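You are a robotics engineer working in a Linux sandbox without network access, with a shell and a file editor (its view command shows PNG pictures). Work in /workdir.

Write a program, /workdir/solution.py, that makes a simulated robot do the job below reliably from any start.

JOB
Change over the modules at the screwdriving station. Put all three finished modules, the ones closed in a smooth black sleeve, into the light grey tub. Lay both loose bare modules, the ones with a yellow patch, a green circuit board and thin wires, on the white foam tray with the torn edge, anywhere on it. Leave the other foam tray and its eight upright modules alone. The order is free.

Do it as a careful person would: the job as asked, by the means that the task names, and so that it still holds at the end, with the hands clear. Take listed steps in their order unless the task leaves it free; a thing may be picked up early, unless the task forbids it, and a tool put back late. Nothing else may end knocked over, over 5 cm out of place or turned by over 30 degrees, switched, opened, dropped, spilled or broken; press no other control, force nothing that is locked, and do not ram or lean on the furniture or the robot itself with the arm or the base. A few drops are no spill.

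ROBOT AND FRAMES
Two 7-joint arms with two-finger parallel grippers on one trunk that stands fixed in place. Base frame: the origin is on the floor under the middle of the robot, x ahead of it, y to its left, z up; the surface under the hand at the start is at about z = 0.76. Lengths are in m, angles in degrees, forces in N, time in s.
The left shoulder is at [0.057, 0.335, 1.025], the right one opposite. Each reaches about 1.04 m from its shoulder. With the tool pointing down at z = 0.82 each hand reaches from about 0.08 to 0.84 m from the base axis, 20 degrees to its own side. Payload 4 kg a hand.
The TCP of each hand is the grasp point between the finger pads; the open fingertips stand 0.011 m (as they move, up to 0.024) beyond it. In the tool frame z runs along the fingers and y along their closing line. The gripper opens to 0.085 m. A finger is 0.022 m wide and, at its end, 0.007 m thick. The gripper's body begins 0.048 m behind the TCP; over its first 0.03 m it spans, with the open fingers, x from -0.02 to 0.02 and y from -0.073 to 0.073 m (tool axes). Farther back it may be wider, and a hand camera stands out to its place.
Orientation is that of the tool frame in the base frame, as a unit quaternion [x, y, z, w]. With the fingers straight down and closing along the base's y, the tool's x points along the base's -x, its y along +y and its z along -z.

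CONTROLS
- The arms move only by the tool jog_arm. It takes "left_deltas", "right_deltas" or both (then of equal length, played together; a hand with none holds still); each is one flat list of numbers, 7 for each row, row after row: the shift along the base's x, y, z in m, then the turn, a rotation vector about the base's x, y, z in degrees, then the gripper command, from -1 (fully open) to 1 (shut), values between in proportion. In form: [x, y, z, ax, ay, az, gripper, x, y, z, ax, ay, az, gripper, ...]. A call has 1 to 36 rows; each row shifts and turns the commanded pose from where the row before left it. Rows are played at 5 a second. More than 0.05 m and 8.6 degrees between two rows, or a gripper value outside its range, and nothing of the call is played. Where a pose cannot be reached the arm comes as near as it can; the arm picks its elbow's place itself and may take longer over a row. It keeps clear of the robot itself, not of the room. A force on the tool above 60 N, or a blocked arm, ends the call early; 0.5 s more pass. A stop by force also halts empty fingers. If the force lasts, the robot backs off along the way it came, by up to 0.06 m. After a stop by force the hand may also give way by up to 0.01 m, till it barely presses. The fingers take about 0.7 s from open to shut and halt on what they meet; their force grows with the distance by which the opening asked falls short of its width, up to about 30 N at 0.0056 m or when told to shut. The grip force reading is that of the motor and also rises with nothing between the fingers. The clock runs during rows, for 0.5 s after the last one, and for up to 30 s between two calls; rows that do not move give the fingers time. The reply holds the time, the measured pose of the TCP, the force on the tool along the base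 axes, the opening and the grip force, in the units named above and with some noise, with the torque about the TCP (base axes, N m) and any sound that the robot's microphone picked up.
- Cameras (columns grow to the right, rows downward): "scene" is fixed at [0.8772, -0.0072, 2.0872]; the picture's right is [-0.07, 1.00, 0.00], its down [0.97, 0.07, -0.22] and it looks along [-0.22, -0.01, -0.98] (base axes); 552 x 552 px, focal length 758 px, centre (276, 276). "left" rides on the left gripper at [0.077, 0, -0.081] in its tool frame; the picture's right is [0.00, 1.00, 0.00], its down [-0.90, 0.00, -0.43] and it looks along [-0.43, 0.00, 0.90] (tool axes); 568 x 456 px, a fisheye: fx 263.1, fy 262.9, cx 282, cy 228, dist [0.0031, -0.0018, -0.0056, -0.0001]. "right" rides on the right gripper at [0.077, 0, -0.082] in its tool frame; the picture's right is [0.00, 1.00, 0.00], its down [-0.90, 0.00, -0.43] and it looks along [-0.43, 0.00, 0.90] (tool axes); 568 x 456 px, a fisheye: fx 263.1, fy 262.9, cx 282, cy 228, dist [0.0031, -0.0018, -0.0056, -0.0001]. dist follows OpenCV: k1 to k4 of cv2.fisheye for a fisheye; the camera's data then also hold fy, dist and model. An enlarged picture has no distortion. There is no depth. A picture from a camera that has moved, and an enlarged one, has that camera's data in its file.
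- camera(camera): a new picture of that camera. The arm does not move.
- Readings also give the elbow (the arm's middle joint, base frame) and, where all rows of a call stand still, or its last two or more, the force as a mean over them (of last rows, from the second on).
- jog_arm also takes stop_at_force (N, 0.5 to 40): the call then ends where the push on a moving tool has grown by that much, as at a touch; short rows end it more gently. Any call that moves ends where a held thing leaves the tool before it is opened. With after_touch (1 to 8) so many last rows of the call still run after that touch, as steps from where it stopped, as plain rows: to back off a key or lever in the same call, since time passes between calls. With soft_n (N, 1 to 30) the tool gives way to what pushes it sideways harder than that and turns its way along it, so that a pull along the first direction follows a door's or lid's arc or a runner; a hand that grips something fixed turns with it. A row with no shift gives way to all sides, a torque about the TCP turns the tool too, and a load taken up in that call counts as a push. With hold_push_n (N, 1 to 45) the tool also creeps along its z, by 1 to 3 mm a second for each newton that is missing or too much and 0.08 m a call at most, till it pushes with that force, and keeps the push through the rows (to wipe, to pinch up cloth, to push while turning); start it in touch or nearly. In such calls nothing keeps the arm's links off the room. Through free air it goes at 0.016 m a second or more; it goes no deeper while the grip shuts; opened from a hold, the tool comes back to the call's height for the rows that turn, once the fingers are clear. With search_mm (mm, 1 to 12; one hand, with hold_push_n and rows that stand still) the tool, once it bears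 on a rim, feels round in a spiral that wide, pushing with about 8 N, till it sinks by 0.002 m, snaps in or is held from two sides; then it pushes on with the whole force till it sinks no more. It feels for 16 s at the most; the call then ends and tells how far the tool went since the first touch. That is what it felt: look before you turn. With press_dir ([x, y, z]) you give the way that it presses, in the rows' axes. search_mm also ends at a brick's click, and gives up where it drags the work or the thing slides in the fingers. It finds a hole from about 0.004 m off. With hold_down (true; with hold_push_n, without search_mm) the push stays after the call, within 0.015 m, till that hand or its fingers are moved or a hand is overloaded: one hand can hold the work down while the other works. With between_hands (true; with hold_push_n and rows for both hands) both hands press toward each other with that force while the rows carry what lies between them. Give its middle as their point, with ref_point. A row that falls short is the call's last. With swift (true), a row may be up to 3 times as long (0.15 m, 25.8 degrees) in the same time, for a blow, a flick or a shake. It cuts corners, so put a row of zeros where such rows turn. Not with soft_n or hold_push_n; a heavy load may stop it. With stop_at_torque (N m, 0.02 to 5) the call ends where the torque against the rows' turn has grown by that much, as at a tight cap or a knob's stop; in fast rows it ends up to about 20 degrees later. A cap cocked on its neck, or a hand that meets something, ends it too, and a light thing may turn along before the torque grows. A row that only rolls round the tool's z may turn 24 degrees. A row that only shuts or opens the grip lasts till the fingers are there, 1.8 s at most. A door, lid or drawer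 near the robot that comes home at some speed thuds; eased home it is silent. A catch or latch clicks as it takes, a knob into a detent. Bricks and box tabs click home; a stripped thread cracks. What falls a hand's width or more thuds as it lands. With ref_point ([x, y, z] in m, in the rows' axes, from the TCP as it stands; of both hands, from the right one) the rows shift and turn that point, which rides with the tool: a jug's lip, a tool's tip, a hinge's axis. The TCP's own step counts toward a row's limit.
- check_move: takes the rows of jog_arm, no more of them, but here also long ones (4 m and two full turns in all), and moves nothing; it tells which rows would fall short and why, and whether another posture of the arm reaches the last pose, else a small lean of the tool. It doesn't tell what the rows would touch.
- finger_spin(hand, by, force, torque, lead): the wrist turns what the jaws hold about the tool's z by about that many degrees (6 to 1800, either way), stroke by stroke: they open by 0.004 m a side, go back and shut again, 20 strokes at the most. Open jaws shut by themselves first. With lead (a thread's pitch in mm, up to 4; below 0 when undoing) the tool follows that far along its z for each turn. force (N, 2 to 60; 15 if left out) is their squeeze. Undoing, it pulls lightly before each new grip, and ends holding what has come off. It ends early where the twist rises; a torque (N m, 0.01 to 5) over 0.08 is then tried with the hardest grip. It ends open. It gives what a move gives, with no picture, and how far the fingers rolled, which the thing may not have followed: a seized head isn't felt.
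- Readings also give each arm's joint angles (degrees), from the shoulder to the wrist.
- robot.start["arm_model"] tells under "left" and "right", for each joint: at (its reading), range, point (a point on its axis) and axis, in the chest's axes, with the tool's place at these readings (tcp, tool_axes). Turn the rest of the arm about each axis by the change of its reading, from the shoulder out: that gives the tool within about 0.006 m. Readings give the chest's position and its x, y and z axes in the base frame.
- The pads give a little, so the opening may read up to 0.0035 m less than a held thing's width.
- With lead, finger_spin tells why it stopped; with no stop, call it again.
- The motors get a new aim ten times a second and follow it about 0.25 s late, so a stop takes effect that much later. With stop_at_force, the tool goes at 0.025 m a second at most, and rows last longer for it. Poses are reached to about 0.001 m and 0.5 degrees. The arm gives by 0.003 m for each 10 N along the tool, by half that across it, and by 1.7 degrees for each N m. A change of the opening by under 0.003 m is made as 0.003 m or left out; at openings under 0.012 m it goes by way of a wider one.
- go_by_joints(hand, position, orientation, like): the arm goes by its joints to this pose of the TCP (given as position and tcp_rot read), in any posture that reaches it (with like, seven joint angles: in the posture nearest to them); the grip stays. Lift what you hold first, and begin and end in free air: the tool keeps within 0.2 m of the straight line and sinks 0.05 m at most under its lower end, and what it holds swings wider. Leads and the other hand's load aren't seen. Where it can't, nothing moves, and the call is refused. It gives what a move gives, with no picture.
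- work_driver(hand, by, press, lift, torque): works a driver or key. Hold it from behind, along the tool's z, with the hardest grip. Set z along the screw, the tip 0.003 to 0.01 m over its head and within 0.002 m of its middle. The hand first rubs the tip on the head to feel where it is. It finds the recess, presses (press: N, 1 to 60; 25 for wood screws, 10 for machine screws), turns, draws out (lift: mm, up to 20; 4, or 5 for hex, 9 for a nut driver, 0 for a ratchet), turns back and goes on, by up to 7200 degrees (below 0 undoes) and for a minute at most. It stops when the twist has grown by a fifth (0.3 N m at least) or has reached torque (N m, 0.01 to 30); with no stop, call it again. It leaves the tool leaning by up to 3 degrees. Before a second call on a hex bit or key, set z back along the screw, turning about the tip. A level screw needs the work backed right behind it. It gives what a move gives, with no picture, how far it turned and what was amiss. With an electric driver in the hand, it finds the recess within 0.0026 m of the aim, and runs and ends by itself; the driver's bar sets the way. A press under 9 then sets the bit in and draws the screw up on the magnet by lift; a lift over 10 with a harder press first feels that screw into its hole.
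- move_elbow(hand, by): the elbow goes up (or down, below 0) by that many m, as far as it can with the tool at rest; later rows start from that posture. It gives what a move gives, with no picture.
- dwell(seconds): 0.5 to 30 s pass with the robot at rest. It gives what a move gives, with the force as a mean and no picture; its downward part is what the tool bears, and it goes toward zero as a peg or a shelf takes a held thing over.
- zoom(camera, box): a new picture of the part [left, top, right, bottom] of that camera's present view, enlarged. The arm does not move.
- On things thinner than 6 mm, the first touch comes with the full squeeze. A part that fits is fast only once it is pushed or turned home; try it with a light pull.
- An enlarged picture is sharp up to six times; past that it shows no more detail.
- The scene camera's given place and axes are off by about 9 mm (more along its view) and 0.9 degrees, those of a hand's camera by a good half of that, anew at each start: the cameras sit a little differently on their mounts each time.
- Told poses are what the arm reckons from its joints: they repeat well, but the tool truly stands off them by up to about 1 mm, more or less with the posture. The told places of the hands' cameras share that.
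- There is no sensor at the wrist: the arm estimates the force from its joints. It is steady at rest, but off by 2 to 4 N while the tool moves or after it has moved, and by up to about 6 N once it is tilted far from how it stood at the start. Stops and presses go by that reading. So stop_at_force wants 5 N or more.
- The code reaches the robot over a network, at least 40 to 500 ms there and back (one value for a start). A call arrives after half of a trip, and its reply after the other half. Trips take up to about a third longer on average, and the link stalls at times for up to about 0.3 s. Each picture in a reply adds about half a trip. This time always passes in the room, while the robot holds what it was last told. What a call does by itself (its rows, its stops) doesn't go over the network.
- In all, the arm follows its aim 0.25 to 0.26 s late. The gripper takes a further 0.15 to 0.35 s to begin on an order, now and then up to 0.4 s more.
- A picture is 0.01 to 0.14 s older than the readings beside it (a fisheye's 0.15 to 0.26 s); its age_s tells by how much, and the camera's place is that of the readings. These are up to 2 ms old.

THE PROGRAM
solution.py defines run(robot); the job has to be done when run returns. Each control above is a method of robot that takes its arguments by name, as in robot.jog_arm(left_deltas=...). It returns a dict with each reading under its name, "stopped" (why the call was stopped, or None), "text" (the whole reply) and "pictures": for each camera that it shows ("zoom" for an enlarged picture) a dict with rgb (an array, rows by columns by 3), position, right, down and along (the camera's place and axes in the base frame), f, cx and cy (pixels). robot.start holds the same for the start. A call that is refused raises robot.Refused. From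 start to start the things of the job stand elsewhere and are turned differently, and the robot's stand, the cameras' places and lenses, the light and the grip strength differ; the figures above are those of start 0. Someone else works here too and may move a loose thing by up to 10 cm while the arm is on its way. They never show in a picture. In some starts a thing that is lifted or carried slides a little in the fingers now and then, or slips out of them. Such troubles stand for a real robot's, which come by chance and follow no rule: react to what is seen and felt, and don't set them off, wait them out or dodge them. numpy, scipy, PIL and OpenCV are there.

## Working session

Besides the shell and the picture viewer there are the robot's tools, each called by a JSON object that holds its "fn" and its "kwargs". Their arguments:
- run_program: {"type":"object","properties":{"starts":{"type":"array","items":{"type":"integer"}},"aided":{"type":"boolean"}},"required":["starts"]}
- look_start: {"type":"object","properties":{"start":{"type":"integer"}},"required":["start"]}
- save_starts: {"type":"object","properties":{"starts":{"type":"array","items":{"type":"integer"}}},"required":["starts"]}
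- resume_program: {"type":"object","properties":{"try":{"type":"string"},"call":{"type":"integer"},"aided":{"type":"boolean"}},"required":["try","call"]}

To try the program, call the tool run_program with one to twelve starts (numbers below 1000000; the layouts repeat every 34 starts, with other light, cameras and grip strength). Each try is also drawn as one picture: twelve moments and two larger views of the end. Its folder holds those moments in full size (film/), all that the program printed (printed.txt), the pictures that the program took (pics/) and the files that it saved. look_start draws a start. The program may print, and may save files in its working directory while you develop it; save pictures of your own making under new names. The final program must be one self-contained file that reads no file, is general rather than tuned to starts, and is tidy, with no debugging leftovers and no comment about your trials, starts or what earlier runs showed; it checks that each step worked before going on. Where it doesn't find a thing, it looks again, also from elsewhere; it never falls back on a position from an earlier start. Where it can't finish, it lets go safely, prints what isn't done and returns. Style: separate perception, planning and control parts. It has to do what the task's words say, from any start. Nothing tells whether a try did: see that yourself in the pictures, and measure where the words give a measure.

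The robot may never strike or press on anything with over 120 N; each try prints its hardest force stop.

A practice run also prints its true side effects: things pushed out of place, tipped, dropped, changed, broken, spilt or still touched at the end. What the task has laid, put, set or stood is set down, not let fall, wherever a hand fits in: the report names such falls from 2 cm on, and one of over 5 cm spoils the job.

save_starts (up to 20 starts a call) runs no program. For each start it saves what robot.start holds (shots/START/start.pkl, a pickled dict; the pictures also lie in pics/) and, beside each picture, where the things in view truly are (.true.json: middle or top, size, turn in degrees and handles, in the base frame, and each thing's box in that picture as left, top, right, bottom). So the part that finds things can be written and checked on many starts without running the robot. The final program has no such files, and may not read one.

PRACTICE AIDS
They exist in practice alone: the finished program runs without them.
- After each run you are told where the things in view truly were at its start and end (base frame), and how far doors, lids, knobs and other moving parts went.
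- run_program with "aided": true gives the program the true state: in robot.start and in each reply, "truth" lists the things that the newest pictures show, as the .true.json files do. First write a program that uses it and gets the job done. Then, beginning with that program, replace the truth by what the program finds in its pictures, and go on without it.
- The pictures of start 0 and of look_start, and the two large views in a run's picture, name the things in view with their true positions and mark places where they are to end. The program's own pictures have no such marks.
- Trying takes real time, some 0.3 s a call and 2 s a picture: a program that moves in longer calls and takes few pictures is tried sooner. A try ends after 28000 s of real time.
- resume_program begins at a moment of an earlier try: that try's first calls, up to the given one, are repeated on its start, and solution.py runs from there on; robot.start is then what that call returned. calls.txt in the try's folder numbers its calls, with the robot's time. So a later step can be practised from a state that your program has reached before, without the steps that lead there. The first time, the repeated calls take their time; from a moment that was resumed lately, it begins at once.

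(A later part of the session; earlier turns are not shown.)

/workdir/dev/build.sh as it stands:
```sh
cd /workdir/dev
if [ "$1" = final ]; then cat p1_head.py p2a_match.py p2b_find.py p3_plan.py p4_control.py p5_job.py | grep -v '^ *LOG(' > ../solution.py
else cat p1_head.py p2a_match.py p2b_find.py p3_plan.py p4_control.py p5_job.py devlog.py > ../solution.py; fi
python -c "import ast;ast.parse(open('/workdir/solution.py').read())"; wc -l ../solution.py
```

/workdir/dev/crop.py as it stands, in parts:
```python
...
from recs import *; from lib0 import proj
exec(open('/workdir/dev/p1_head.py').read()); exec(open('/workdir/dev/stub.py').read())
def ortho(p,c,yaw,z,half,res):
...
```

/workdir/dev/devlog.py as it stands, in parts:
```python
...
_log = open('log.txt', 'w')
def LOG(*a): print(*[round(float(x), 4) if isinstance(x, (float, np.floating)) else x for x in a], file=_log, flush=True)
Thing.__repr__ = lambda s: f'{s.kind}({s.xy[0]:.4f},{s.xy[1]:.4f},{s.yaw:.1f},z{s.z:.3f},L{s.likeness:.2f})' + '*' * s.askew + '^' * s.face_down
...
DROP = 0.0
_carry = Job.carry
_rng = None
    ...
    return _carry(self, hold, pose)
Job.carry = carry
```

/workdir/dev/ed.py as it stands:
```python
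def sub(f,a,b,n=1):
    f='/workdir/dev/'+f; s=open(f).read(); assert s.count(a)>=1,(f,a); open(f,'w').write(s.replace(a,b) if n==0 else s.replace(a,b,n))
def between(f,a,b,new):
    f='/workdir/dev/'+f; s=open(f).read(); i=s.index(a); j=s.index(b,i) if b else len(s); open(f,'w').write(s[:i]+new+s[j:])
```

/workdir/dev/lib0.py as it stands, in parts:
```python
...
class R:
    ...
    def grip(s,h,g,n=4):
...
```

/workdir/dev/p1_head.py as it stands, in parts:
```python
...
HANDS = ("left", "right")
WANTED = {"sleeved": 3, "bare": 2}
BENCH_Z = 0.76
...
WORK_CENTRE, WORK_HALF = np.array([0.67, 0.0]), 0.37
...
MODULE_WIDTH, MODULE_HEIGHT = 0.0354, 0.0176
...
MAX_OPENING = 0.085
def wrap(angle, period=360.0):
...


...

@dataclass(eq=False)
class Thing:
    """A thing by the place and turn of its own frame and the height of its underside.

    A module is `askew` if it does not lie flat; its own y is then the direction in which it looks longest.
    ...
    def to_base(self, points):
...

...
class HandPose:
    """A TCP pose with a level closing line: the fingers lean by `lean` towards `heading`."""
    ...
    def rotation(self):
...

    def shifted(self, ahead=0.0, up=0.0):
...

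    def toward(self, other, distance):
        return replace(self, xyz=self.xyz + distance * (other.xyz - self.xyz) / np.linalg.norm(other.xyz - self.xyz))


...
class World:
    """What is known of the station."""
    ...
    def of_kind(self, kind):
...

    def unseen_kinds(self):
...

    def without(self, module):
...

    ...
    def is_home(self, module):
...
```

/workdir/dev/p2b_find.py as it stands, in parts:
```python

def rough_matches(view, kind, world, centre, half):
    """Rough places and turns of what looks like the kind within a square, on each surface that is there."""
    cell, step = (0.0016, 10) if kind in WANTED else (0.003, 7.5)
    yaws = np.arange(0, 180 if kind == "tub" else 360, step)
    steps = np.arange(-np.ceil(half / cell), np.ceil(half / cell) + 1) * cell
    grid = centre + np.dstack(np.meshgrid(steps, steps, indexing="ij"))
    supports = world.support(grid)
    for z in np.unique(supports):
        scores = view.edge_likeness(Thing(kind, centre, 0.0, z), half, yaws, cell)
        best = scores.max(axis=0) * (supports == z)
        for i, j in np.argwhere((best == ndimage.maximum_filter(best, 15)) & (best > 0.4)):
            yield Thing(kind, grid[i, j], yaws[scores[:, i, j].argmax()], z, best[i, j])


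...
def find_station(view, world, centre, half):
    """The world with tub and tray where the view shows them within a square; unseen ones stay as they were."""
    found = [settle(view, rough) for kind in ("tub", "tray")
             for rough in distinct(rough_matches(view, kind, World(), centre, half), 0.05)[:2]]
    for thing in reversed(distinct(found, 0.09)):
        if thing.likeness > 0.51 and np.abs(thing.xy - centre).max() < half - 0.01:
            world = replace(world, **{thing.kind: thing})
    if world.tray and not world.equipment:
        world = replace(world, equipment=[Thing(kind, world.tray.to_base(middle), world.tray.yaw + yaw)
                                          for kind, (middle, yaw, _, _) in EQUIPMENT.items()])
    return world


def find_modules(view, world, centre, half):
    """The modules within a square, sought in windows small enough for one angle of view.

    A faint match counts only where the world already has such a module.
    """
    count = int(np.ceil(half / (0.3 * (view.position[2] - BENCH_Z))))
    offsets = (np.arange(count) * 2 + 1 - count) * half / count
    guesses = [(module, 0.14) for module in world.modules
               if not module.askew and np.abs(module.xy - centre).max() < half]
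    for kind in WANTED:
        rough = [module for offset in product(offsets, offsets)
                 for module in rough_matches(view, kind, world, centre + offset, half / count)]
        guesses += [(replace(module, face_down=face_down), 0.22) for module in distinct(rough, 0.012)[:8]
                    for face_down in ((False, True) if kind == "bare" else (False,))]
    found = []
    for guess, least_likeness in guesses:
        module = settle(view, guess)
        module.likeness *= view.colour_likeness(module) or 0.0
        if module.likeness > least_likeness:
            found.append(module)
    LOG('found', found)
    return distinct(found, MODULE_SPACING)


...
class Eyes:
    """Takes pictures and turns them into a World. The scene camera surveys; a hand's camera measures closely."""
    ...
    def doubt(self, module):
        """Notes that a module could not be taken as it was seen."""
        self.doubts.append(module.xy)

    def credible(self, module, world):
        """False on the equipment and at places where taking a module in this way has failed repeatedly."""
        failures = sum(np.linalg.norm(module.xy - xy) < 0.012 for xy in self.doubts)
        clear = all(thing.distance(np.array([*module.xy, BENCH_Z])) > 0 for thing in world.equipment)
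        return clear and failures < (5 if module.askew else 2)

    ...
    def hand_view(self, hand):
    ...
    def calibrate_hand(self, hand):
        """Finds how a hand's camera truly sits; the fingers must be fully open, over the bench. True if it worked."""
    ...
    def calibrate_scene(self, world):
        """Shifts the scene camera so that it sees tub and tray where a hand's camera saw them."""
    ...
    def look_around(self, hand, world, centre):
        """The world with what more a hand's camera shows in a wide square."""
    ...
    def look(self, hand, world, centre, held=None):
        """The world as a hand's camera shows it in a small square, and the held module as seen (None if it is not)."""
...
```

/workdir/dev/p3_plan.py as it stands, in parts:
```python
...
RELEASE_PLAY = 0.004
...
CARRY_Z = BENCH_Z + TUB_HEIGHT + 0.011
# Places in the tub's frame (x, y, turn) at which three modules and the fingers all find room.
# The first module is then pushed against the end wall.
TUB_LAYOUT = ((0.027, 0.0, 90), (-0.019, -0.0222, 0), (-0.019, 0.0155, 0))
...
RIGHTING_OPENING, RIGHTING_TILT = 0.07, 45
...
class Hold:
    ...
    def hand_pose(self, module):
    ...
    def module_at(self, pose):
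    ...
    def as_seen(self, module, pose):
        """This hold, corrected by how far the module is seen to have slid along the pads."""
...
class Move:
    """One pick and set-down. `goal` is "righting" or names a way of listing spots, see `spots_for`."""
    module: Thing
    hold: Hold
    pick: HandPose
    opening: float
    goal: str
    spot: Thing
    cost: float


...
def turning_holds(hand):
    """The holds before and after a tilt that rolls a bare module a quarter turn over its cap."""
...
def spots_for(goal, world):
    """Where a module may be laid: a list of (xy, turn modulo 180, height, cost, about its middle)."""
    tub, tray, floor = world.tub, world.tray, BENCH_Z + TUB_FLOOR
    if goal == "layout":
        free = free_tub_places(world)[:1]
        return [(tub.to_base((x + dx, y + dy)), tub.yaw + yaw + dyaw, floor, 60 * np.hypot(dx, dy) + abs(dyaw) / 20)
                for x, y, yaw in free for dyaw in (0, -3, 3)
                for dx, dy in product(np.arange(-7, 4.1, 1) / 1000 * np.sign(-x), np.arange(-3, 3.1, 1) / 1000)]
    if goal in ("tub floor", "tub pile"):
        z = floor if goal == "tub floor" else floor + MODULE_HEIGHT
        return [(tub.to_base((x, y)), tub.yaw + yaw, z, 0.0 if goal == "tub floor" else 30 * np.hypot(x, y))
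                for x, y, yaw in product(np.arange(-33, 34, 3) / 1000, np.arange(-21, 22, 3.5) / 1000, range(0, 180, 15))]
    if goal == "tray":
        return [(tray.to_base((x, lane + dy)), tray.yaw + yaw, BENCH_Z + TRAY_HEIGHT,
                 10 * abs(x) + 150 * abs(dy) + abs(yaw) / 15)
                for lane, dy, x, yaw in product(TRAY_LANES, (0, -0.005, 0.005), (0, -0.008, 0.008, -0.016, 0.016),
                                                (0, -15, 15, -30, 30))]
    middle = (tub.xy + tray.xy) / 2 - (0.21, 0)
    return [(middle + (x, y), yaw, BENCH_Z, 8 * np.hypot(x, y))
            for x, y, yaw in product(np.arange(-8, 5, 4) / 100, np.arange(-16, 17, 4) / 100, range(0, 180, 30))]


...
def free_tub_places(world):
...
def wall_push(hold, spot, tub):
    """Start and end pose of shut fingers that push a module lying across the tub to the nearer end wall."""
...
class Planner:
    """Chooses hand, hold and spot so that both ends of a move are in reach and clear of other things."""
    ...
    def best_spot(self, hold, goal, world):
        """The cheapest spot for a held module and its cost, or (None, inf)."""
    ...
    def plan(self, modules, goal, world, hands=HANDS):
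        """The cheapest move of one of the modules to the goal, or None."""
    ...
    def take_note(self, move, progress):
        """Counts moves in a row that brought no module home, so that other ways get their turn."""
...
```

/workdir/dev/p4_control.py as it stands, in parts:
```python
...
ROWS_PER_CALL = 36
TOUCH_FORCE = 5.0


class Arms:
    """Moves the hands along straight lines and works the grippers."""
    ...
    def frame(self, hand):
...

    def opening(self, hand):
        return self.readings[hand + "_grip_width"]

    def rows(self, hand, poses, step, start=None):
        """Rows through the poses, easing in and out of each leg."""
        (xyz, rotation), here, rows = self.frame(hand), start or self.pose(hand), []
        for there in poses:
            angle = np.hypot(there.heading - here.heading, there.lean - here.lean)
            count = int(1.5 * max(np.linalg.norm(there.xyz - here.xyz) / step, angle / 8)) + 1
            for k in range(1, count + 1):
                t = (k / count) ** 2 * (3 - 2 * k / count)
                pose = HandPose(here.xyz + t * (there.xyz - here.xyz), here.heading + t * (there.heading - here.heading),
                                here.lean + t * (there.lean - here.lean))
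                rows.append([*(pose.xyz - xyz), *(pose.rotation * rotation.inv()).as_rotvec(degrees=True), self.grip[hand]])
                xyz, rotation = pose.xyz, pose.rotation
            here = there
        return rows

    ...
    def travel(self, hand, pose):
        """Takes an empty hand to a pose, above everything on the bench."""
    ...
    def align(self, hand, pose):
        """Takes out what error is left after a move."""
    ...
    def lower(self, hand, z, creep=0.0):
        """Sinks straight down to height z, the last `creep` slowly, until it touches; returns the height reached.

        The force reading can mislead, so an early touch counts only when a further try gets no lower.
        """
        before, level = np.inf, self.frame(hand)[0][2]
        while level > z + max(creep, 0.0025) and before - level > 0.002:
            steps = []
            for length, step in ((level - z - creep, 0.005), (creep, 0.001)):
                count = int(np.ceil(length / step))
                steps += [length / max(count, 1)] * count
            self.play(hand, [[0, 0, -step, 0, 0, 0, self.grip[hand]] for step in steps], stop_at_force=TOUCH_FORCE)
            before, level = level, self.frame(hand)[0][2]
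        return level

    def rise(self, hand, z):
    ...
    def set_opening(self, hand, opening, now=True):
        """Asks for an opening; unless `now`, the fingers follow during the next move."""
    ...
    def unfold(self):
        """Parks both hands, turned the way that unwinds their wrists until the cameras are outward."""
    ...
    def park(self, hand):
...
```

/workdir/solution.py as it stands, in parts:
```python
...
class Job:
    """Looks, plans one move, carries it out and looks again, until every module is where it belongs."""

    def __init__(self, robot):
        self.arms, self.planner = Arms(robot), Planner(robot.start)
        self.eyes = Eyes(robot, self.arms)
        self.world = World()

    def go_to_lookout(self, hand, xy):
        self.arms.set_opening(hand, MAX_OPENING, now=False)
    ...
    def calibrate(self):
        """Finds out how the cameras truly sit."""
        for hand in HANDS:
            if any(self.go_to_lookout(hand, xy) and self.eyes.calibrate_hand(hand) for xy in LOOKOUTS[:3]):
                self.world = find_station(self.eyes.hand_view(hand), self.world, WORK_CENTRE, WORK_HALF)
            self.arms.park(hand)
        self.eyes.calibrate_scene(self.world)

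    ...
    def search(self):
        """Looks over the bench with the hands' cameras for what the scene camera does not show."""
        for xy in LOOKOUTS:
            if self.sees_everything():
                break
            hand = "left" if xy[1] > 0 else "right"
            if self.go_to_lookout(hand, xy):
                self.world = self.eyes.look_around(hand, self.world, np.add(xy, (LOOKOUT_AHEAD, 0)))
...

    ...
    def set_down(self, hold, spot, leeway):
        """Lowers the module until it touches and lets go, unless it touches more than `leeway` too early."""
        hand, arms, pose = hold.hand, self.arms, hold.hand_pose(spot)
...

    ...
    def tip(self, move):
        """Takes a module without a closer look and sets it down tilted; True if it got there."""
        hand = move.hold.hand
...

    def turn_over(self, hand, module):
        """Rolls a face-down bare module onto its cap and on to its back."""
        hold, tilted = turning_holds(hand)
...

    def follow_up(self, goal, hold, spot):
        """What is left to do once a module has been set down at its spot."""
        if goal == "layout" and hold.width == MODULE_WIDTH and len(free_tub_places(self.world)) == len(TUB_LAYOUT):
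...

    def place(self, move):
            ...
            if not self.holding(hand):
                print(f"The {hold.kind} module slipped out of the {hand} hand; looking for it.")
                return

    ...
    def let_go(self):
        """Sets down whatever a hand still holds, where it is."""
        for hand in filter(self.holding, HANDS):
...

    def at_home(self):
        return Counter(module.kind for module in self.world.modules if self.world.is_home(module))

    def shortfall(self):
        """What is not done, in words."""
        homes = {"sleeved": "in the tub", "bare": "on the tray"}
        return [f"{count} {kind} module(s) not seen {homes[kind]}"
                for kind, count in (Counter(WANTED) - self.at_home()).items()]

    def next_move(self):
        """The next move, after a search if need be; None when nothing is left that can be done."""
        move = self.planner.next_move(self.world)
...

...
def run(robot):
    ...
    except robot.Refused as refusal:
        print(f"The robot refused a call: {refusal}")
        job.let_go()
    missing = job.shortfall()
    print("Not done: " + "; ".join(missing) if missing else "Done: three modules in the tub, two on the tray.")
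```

```bash
cd /workdir && mkdir -p bak2 && cp dev/p*.py dev/devlog.py bak2/ && cat >> dev/p4_control.py <<'E'


class Handling:
    """Takes, carries, pushes and sets down modules, and checks each of these steps by feel."""

    def __init__(self, arms):
        self.arms = arms

    def holding(self, hand):
        return self.arms.grip[hand] > 0.9 and self.arms.opening(hand) > 0.012

    def hover(self, move):
        """Brings the open hand over a move's module, so that its camera sees it; True if it got there."""
        hand, arms = move.hold.hand, self.arms
        over = move.pick.shifted(ahead=-0.012, up=CARRY_Z - move.module.z)
        arms.set_opening(hand, max(move.opening, 0.06), now=False)
        near = np.linalg.norm(arms.pose(hand).xyz - over.xyz) < 0.12
        return arms.move(hand, over) if near else arms.travel(hand, over)

    def pick(self, move):
        """Grips the module and lifts it to carrying height; False if the fingers did not close on it as planned."""
        hand, arms = move.hold.hand, self.arms
        over, gripped = move.pick.shifted(up=CARRY_Z - move.module.z), False
        arms.set_opening(hand, move.opening, now=False)
        if not arms.move(hand, over):
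            return False
        arms.align(hand, over)
        if arms.lower(hand, move.pick.xyz[2]) < move.pick.xyz[2] + DEPTH_TOLERANCE:
            arms.set_opening(hand, 0.0)
            LOG('grip', arms.opening(hand), move.hold.width)
            gripped = abs(arms.opening(hand) - move.hold.width) < (0.022 if move.goal == "righting" else 0.003)
            if not gripped:
                arms.set_opening(hand, move.opening)
        LOG(*([] if gripped else ['PICK FAILED', arms.height(hand) - move.pick.xyz[2]]))
        arms.move(hand, over, step=0.015)
        return gripped

    def carry(self, hold, pose):
        """Takes the held module, low over the bench, to above a pose; False if it did not get there."""
        over = replace(pose, xyz=np.array([*pose.xyz[:2], CARRY_Z - hold.offset[2]]))
        return self.holding(hold.hand) and self.arms.move(hold.hand, over, step=0.03) and self.holding(hold.hand)

    def set_down(self, hold, spot, leeway):
        """Lowers the module until it touches and lets go, unless it touches more than `leeway` too early."""
        hand, arms, pose = hold.hand, self.arms, hold.hand_pose(spot)
        over = pose.shifted(up=CARRY_Z - spot.z)
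        if not self.carry(hold, pose):
            return False
        arms.align(hand, over)
        touched = arms.lower(hand, pose.xyz[2] - 0.004, creep=0.009)
        LOG('touch', touched - pose.xyz[2], arms.readings['stopped'] is not None)
        down = self.holding(hand) and touched - pose.xyz[2] < leeway
        if down:
            arms.set_opening(hand, max(arms.opening(hand), hold.width) + RELEASE_PLAY)
        arms.rise(hand, over.xyz[2])
        return down

    def push(self, hand, start, end):
        """Brings the shut fingers down at one pose and strokes them slowly to another."""
        arms, level = self.arms, self.arms.height(hand)
        arms.set_opening(hand, 0.0, now=False)
        if arms.move(hand, start.shifted(up=level - start.xyz[2]), step=0.01):
            if arms.lower(hand, start.xyz[2]) < start.xyz[2] + DEPTH_TOLERANCE:
                arms.move(hand, end, end.toward(start, 0.003), step=0.004)
            arms.rise(hand, level)

    def tip(self, move):
        """Takes a module without a closer look and sets it down tilted; True if it got there."""
        carried = self.hover(move) and self.pick(move) and self.carry(move.hold, move.hold.hand_pose(move.spot))
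        self.let_go()
        return carried

    def turn_over(self, hand, module):
        """Rolls a face-down bare module onto its cap and on to its back."""
        hold, tilted = turning_holds(hand)
        quarter_turn = Move(module, tilted, hold.hand_pose(module), RIGHTING_OPENING, "righting", module, 0.0)
        if self.tip(quarter_turn):
            self.tip(quarter_turn)

    def let_go(self):
        """Sets down whatever a hand still holds, where it is."""
        for hand in filter(self.holding, HANDS):
            level = self.arms.height(hand)
            self.arms.lower(hand, BENCH_Z + 0.01)
            self.arms.set_opening(hand, self.arms.opening(hand) + RELEASE_PLAY)
            self.arms.rise(hand, level)
E
cat > dev/p5_job.py <<'E'


# ----------------------------------------------------------------------------------------------
# The job
# ----------------------------------------------------------------------------------------------

MAX_MOVES = 24
# Where a hand hovers to look over the bench, and how far ahead of it the square that it looks at lies.
LOOKOUTS = ((0.62, 0.0), (0.62, 0.14), (0.62, -0.14), (0.40, 0.17), (0.40, -0.17))
LOOKOUT_Z, LOOKOUT_LEAN, LOOKOUT_AHEAD = BENCH_Z + 0.2, 30, 0.13


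class Job:
    """Looks, plans one move, carries it out and looks again, until every module is where it belongs."""

    def __init__(self, robot):
        self.arms, self.planner = Arms(robot), Planner(robot.start)
        self.eyes, self.handling = Eyes(robot, self.arms), Handling(self.arms)
        self.world = World()

    def go_to_lookout(self, hand, xy):
        self.arms.set_opening(hand, MAX_OPENING, now=False)
        return self.arms.travel(hand, HandPose(np.array([*xy, LOOKOUT_Z]), 0, LOOKOUT_LEAN))

    def calibrate(self):
        """Finds out how the cameras truly sit."""
        for hand in HANDS:
            if any(self.go_to_lookout(hand, xy) and self.eyes.calibrate_hand(hand) for xy in LOOKOUTS[:3]):
                self.world = find_station(self.eyes.hand_view(hand), self.world, WORK_CENTRE, WORK_HALF)
                LOG('station', self.world.tub, self.world.tray)
            self.arms.park(hand)
        self.eyes.calibrate_scene(self.world)

    def survey(self):
        for hand in HANDS:
            self.arms.park(hand)
        self.world = self.eyes.survey(self.world)
        LOG('survey', self.world.modules, self.world.tub, self.world.tray)

    def sees_everything(self):
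        return self.world.tub and self.world.tray and not self.world.unseen_kinds()

    def search(self):
        """Looks over the bench with the hands' cameras for what the scene camera does not show."""
        for xy in LOOKOUTS:
            if self.sees_everything():
                break
            hand = "left" if xy[1] > 0 else "right"
            if self.go_to_lookout(hand, xy):
                self.world = self.eyes.look_around(hand, self.world, np.add(xy, (LOOKOUT_AHEAD, 0)))
                LOG('search', self.world.modules, self.world.tub, self.world.tray)
            self.arms.park(hand)

    def approach(self, move):
        """Hovers over the module and plans afresh from what the hand's camera shows; None if it is not there."""
        hand = move.hold.hand
        for _ in range(4):
            if not self.handling.hover(move):
                return None
            self.world, _ = self.eyes.look(hand, self.world.without(move.module), move.module.xy)
            there = [module for module in self.world.of_kind(move.module.kind)
                     if module.likeness > SURE_LIKENESS and np.linalg.norm(module.xy - move.module.xy) < 0.03]
            fresh = self.planner.plan(there, move.goal, self.world, [hand])
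            if fresh is None or (np.linalg.norm(fresh.pick.xyz - move.pick.xyz) < 0.015
                                 and abs(wrap(fresh.pick.heading - move.pick.heading)) < 20):
                return fresh
            move = fresh
        return None

    def place(self, move):
        """Lays the held module at the move's goal or, failing that, on the bench, after a close look at the spot."""
        hold, hand = move.hold, move.hold.hand
        self.world = self.world.without(move.module)
        for goal, leeway in ((move.goal, 0.009), (move.goal, 0.012), ("bench", 0.015), ("bench", np.inf)):
            spot, _ = self.planner.best_spot(hold, goal, self.world)
            if spot is not None and self.handling.carry(hold, hold.hand_pose(spot).shifted(ahead=-0.06)):
                pose = self.arms.pose(hand)
                self.world, seen = self.eyes.look(hand, self.world, spot.xy, held=hold.module_at(pose))
                hold = hold if seen is None else hold.as_seen(seen, pose)
                spot, _ = self.planner.best_spot(hold, goal, self.world)
                LOG('spot', goal, spot, _, 'slid', hold.offset[0] - move.hold.offset[0])
                if spot is not None and self.handling.set_down(hold, spot, leeway):
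                    self.follow_up(goal, hold, spot)
                    return
            if not self.handling.holding(hand):
                print(f"The {hold.kind} module slipped out of the {hand} hand; looking for it.")
                return

    def follow_up(self, goal, hold, spot):
        """What is left to do once a module has been set down at its spot."""
        if goal == "layout" and hold.width == MODULE_WIDTH and len(free_tub_places(self.world)) == len(TUB_LAYOUT):
            self.handling.push(hold.hand, *wall_push(hold, spot, self.world.tub))
        elif goal == "turning":
            self.handling.turn_over(hold.hand, spot)
        else:
            self.world.modules.append(spot)

    def carry_out(self, move):
        """Takes the move's module and sets it down again, or notes that it could not be taken."""
        if move.goal == "righting":
            tried, taken = move, self.handling.tip(move)
        else:
            tried = self.approach(move)
            taken = tried is not None and self.handling.pick(tried)
            if taken:
                self.place(tried)
            self.handling.let_go()
        if not taken:
            self.eyes.doubt(move.module)
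            self.planner.failed_picks += [tried.pick] if tried else []

    def next_move(self):
        """The next move, after a search if need be; None when nothing is left that can be done."""
        move = self.planner.next_move(self.world)
        if move is None and not self.sees_everything():
            self.search()
            move = self.planner.next_move(self.world)
        return move

    def work(self):
        self.arms.unfold()
        self.calibrate()
        self.survey()
        for _ in range(MAX_MOVES):
            move = self.next_move()
            if move is None:
                break
            LOG('move', move.module, move.hold.hand, 'lean', move.hold.lean, 'heading', round(move.pick.heading), move.goal, round(move.cost, 1), 't', self.arms.readings['time_s'])
            before = self.world.at_home()
            self.carry_out(move)
            self.survey()
            self.planner.take_note(move, progress=bool(self.world.at_home() - before))

    def report(self):
        homes = {"sleeved": "in the tub", "bare": "on the tray"}
        missing = [f"{count} {kind} module(s) not seen {homes[kind]}"
                   for kind, count in (Counter(WANTED) - self.world.at_home()).items()]
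        print("Not done: " + "; ".join(missing) if missing else "Done: three modules in the tub, two on the tray.")


def run(robot):
    job = Job(robot)
    try:
        job.work()
    except robot.Refused as refusal:
        print(f"The robot refused a call: {refusal}")
        job.handling.let_go()
    job.report()
E
python - <<'E'
exec(open('/workdir/dev/ed.py').read())
open('/workdir/dev/p1_head.py','a').write('''
    def at_home(self):
        return Counter(module.kind for module in self.modules if self.is_home(module))
''')
sub('p4_control.py','TOUCH_FORCE = 5.0\n','TOUCH_FORCE, DEPTH_TOLERANCE = 5.0, 0.0025\n')
sub('p4_control.py','''    def opening(self, hand):''','''    def height(self, hand):
        return self.readings[hand + "_position"][2]

    def opening(self, hand):''')
sub('p4_control.py','self.frame(hand)[0][2]','self.height(hand)',0)
sub('p4_control.py','max(creep, 0.0025)','max(creep, DEPTH_TOLERANCE)')
between('p4_control.py','''                t = (k / count) ** 2''','''                xyz, rotation = pose.xyz, pose.rotation''','''                pose = here.part_way(there, (k / count) ** 2 * (3 - 2 * k / count))
                swing = (pose.rotation * rotation.inv()).as_rotvec(degrees=True)
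                rows.append([*(pose.xyz - xyz), *swing, self.grip[hand]])
''')
between('p1_head.py','    def toward(self','\n\n@dataclass\nclass World','''    def part_way(self, other, share):
        ends = zip((self.xyz, self.heading, self.lean), (other.xyz, other.heading, other.lean))
        return HandPose(*[here + share * (there - here) for here, there in ends])

    def toward(self, other, distance):
        return self.part_way(other, distance / np.linalg.norm(other.xyz - self.xyz))
''')
sub('p3_plan.py','''        z = floor if goal == "tub floor" else floor + MODULE_HEIGHT
        return [(tub.to_base((x, y)), tub.yaw + yaw, z, 0.0 if goal == "tub floor" else 30 * np.hypot(x, y))
                for x, y, yaw in product(np.arange(-33, 34, 3) / 1000, np.arange(-21, 22, 3.5) / 1000, range(0, 180, 15))]''','''        z, centring = (floor, 0) if goal == "tub floor" else (floor + MODULE_HEIGHT, 30)
        grid = product(np.arange(-33, 34, 3) / 1000, np.arange(-21, 22, 3.5) / 1000, range(0, 180, 15))
        return [(tub.to_base((x, y)), tub.yaw + yaw, z, centring * np.hypot(x, y)) for x, y, yaw in grid]''')
sub('p3_plan.py','"""Where a module may be laid: a list of (xy, turn modulo 180, height, cost, about its middle)."""','"""Where a module\'s middle may be laid: a list of (xy, turn modulo 180, height, cost); by default on the bench."""')
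sub('p2b_find.py','''

def rough_matches(''','''

# The least likeness of tub and tray, and of a module that is expected, newly found or about to be gripped.
STATION_LIKENESS, FAINT_LIKENESS, FAIR_LIKENESS, SURE_LIKENESS = 0.51, 0.14, 0.22, 0.28


def rough_matches(''')
sub('p2b_find.py','thing.likeness > 0.51','thing.likeness > STATION_LIKENESS')
sub('p2b_find.py','(module, 0.14)','(module, FAINT_LIKENESS)')
sub('p2b_find.py','face_down=face_down), 0.22)','face_down=face_down), FAIR_LIKENESS)')
sub('p2b_find.py','self.doubts.append(module.xy)','self.doubts.append(module)')
sub('p2b_find.py','''        failures = sum(np.linalg.norm(module.xy - xy) < 0.012 for xy in self.doubts)''','''        failures = sum(np.linalg.norm(module.xy - other.xy) < 0.012 for other in self.doubts
                       if other.kind == module.kind)''')
sub('devlog.py','_carry = Job.carry','_carry = Handling.carry'); sub('devlog.py','Job.carry = carry','Handling.carry = carry')
sub('devlog.py','def LOG(*a): print(','def LOG(*a): a and print(')
E
bash dev/build.sh final; awk 'length>120{print FILENAME":"FNR": "length}' solution.py; python dev/tplan.py 0 5 10 13 17 | cut -c1-260; bash dev/build.sh
```

```text
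1323 ../solution.py
0 5 s:l l24 h-48 w35/59 lay c0.2 g142,267 1s | s:r l42 h3 w39/63 lay c1.7 g39,221 0s | s:r l30 h3 w39/63 lay c2.4 g8,218 0s | b:r l33 h26 w35/59 tra c0.3 g255,23 0s | b:r l33 h104 w35/59 tra c1.1 g191,54 0s
5 5 s:l l27 h-7 w35/59 lay c0.6 g85,267 1s | s:r l30 h-5 w39/63 lay c1.4 g54,222 0s | s:r l30 h-5 w39/63 lay c1.7 g9,222 0s | b:r l24 h-2 w35/59 tra c0.3 g379,54 0s | b:r l21 h89 w35/47 tra c1.5 g160,11 0s
10 5 s:l l24 h-17 w35/59 lay c0.2 g91,267 0s | s:r l45 h-3 w39/63 lay c1.9 g34,222 0s | s:r l33 h-3 w39/63 lay c3.1 g7,221 0s | b:l l45 h-50 w35/59 tra c0.7 g247,54 0s | b:r l21 h-37 w35/59 tra c1.2 g318,11 0s
13 5 s:l l24 h-14 w35/59 lay c0.3 g37,268 1s | s:r l30 h-6 w39/63 lay c1.4 g54,223 0s | s:r l30 h-6 w39/63 lay c2.0 g8,223 0s | b:r l24 h2 w35/59 tra c0.4 g361,30 0s | b:l l45 h-79 w35/59 tra c1.0 g177,55 0s
17 5 s:l l24 h30 w35/59 lay c0.9 g69,269 1s | s:r l33 h-3 w39/63 lay c1.6 g51,223 0s | s:r l30 h-3 w39/63 lay c1.9 g8,223 0s | b:l l36 h-20 w35/59 tra c0.5 g219,58 0s | b:r l24 h-35 w35/59 tra c1.1 g235,30 0s
1391 ../solution.py
```

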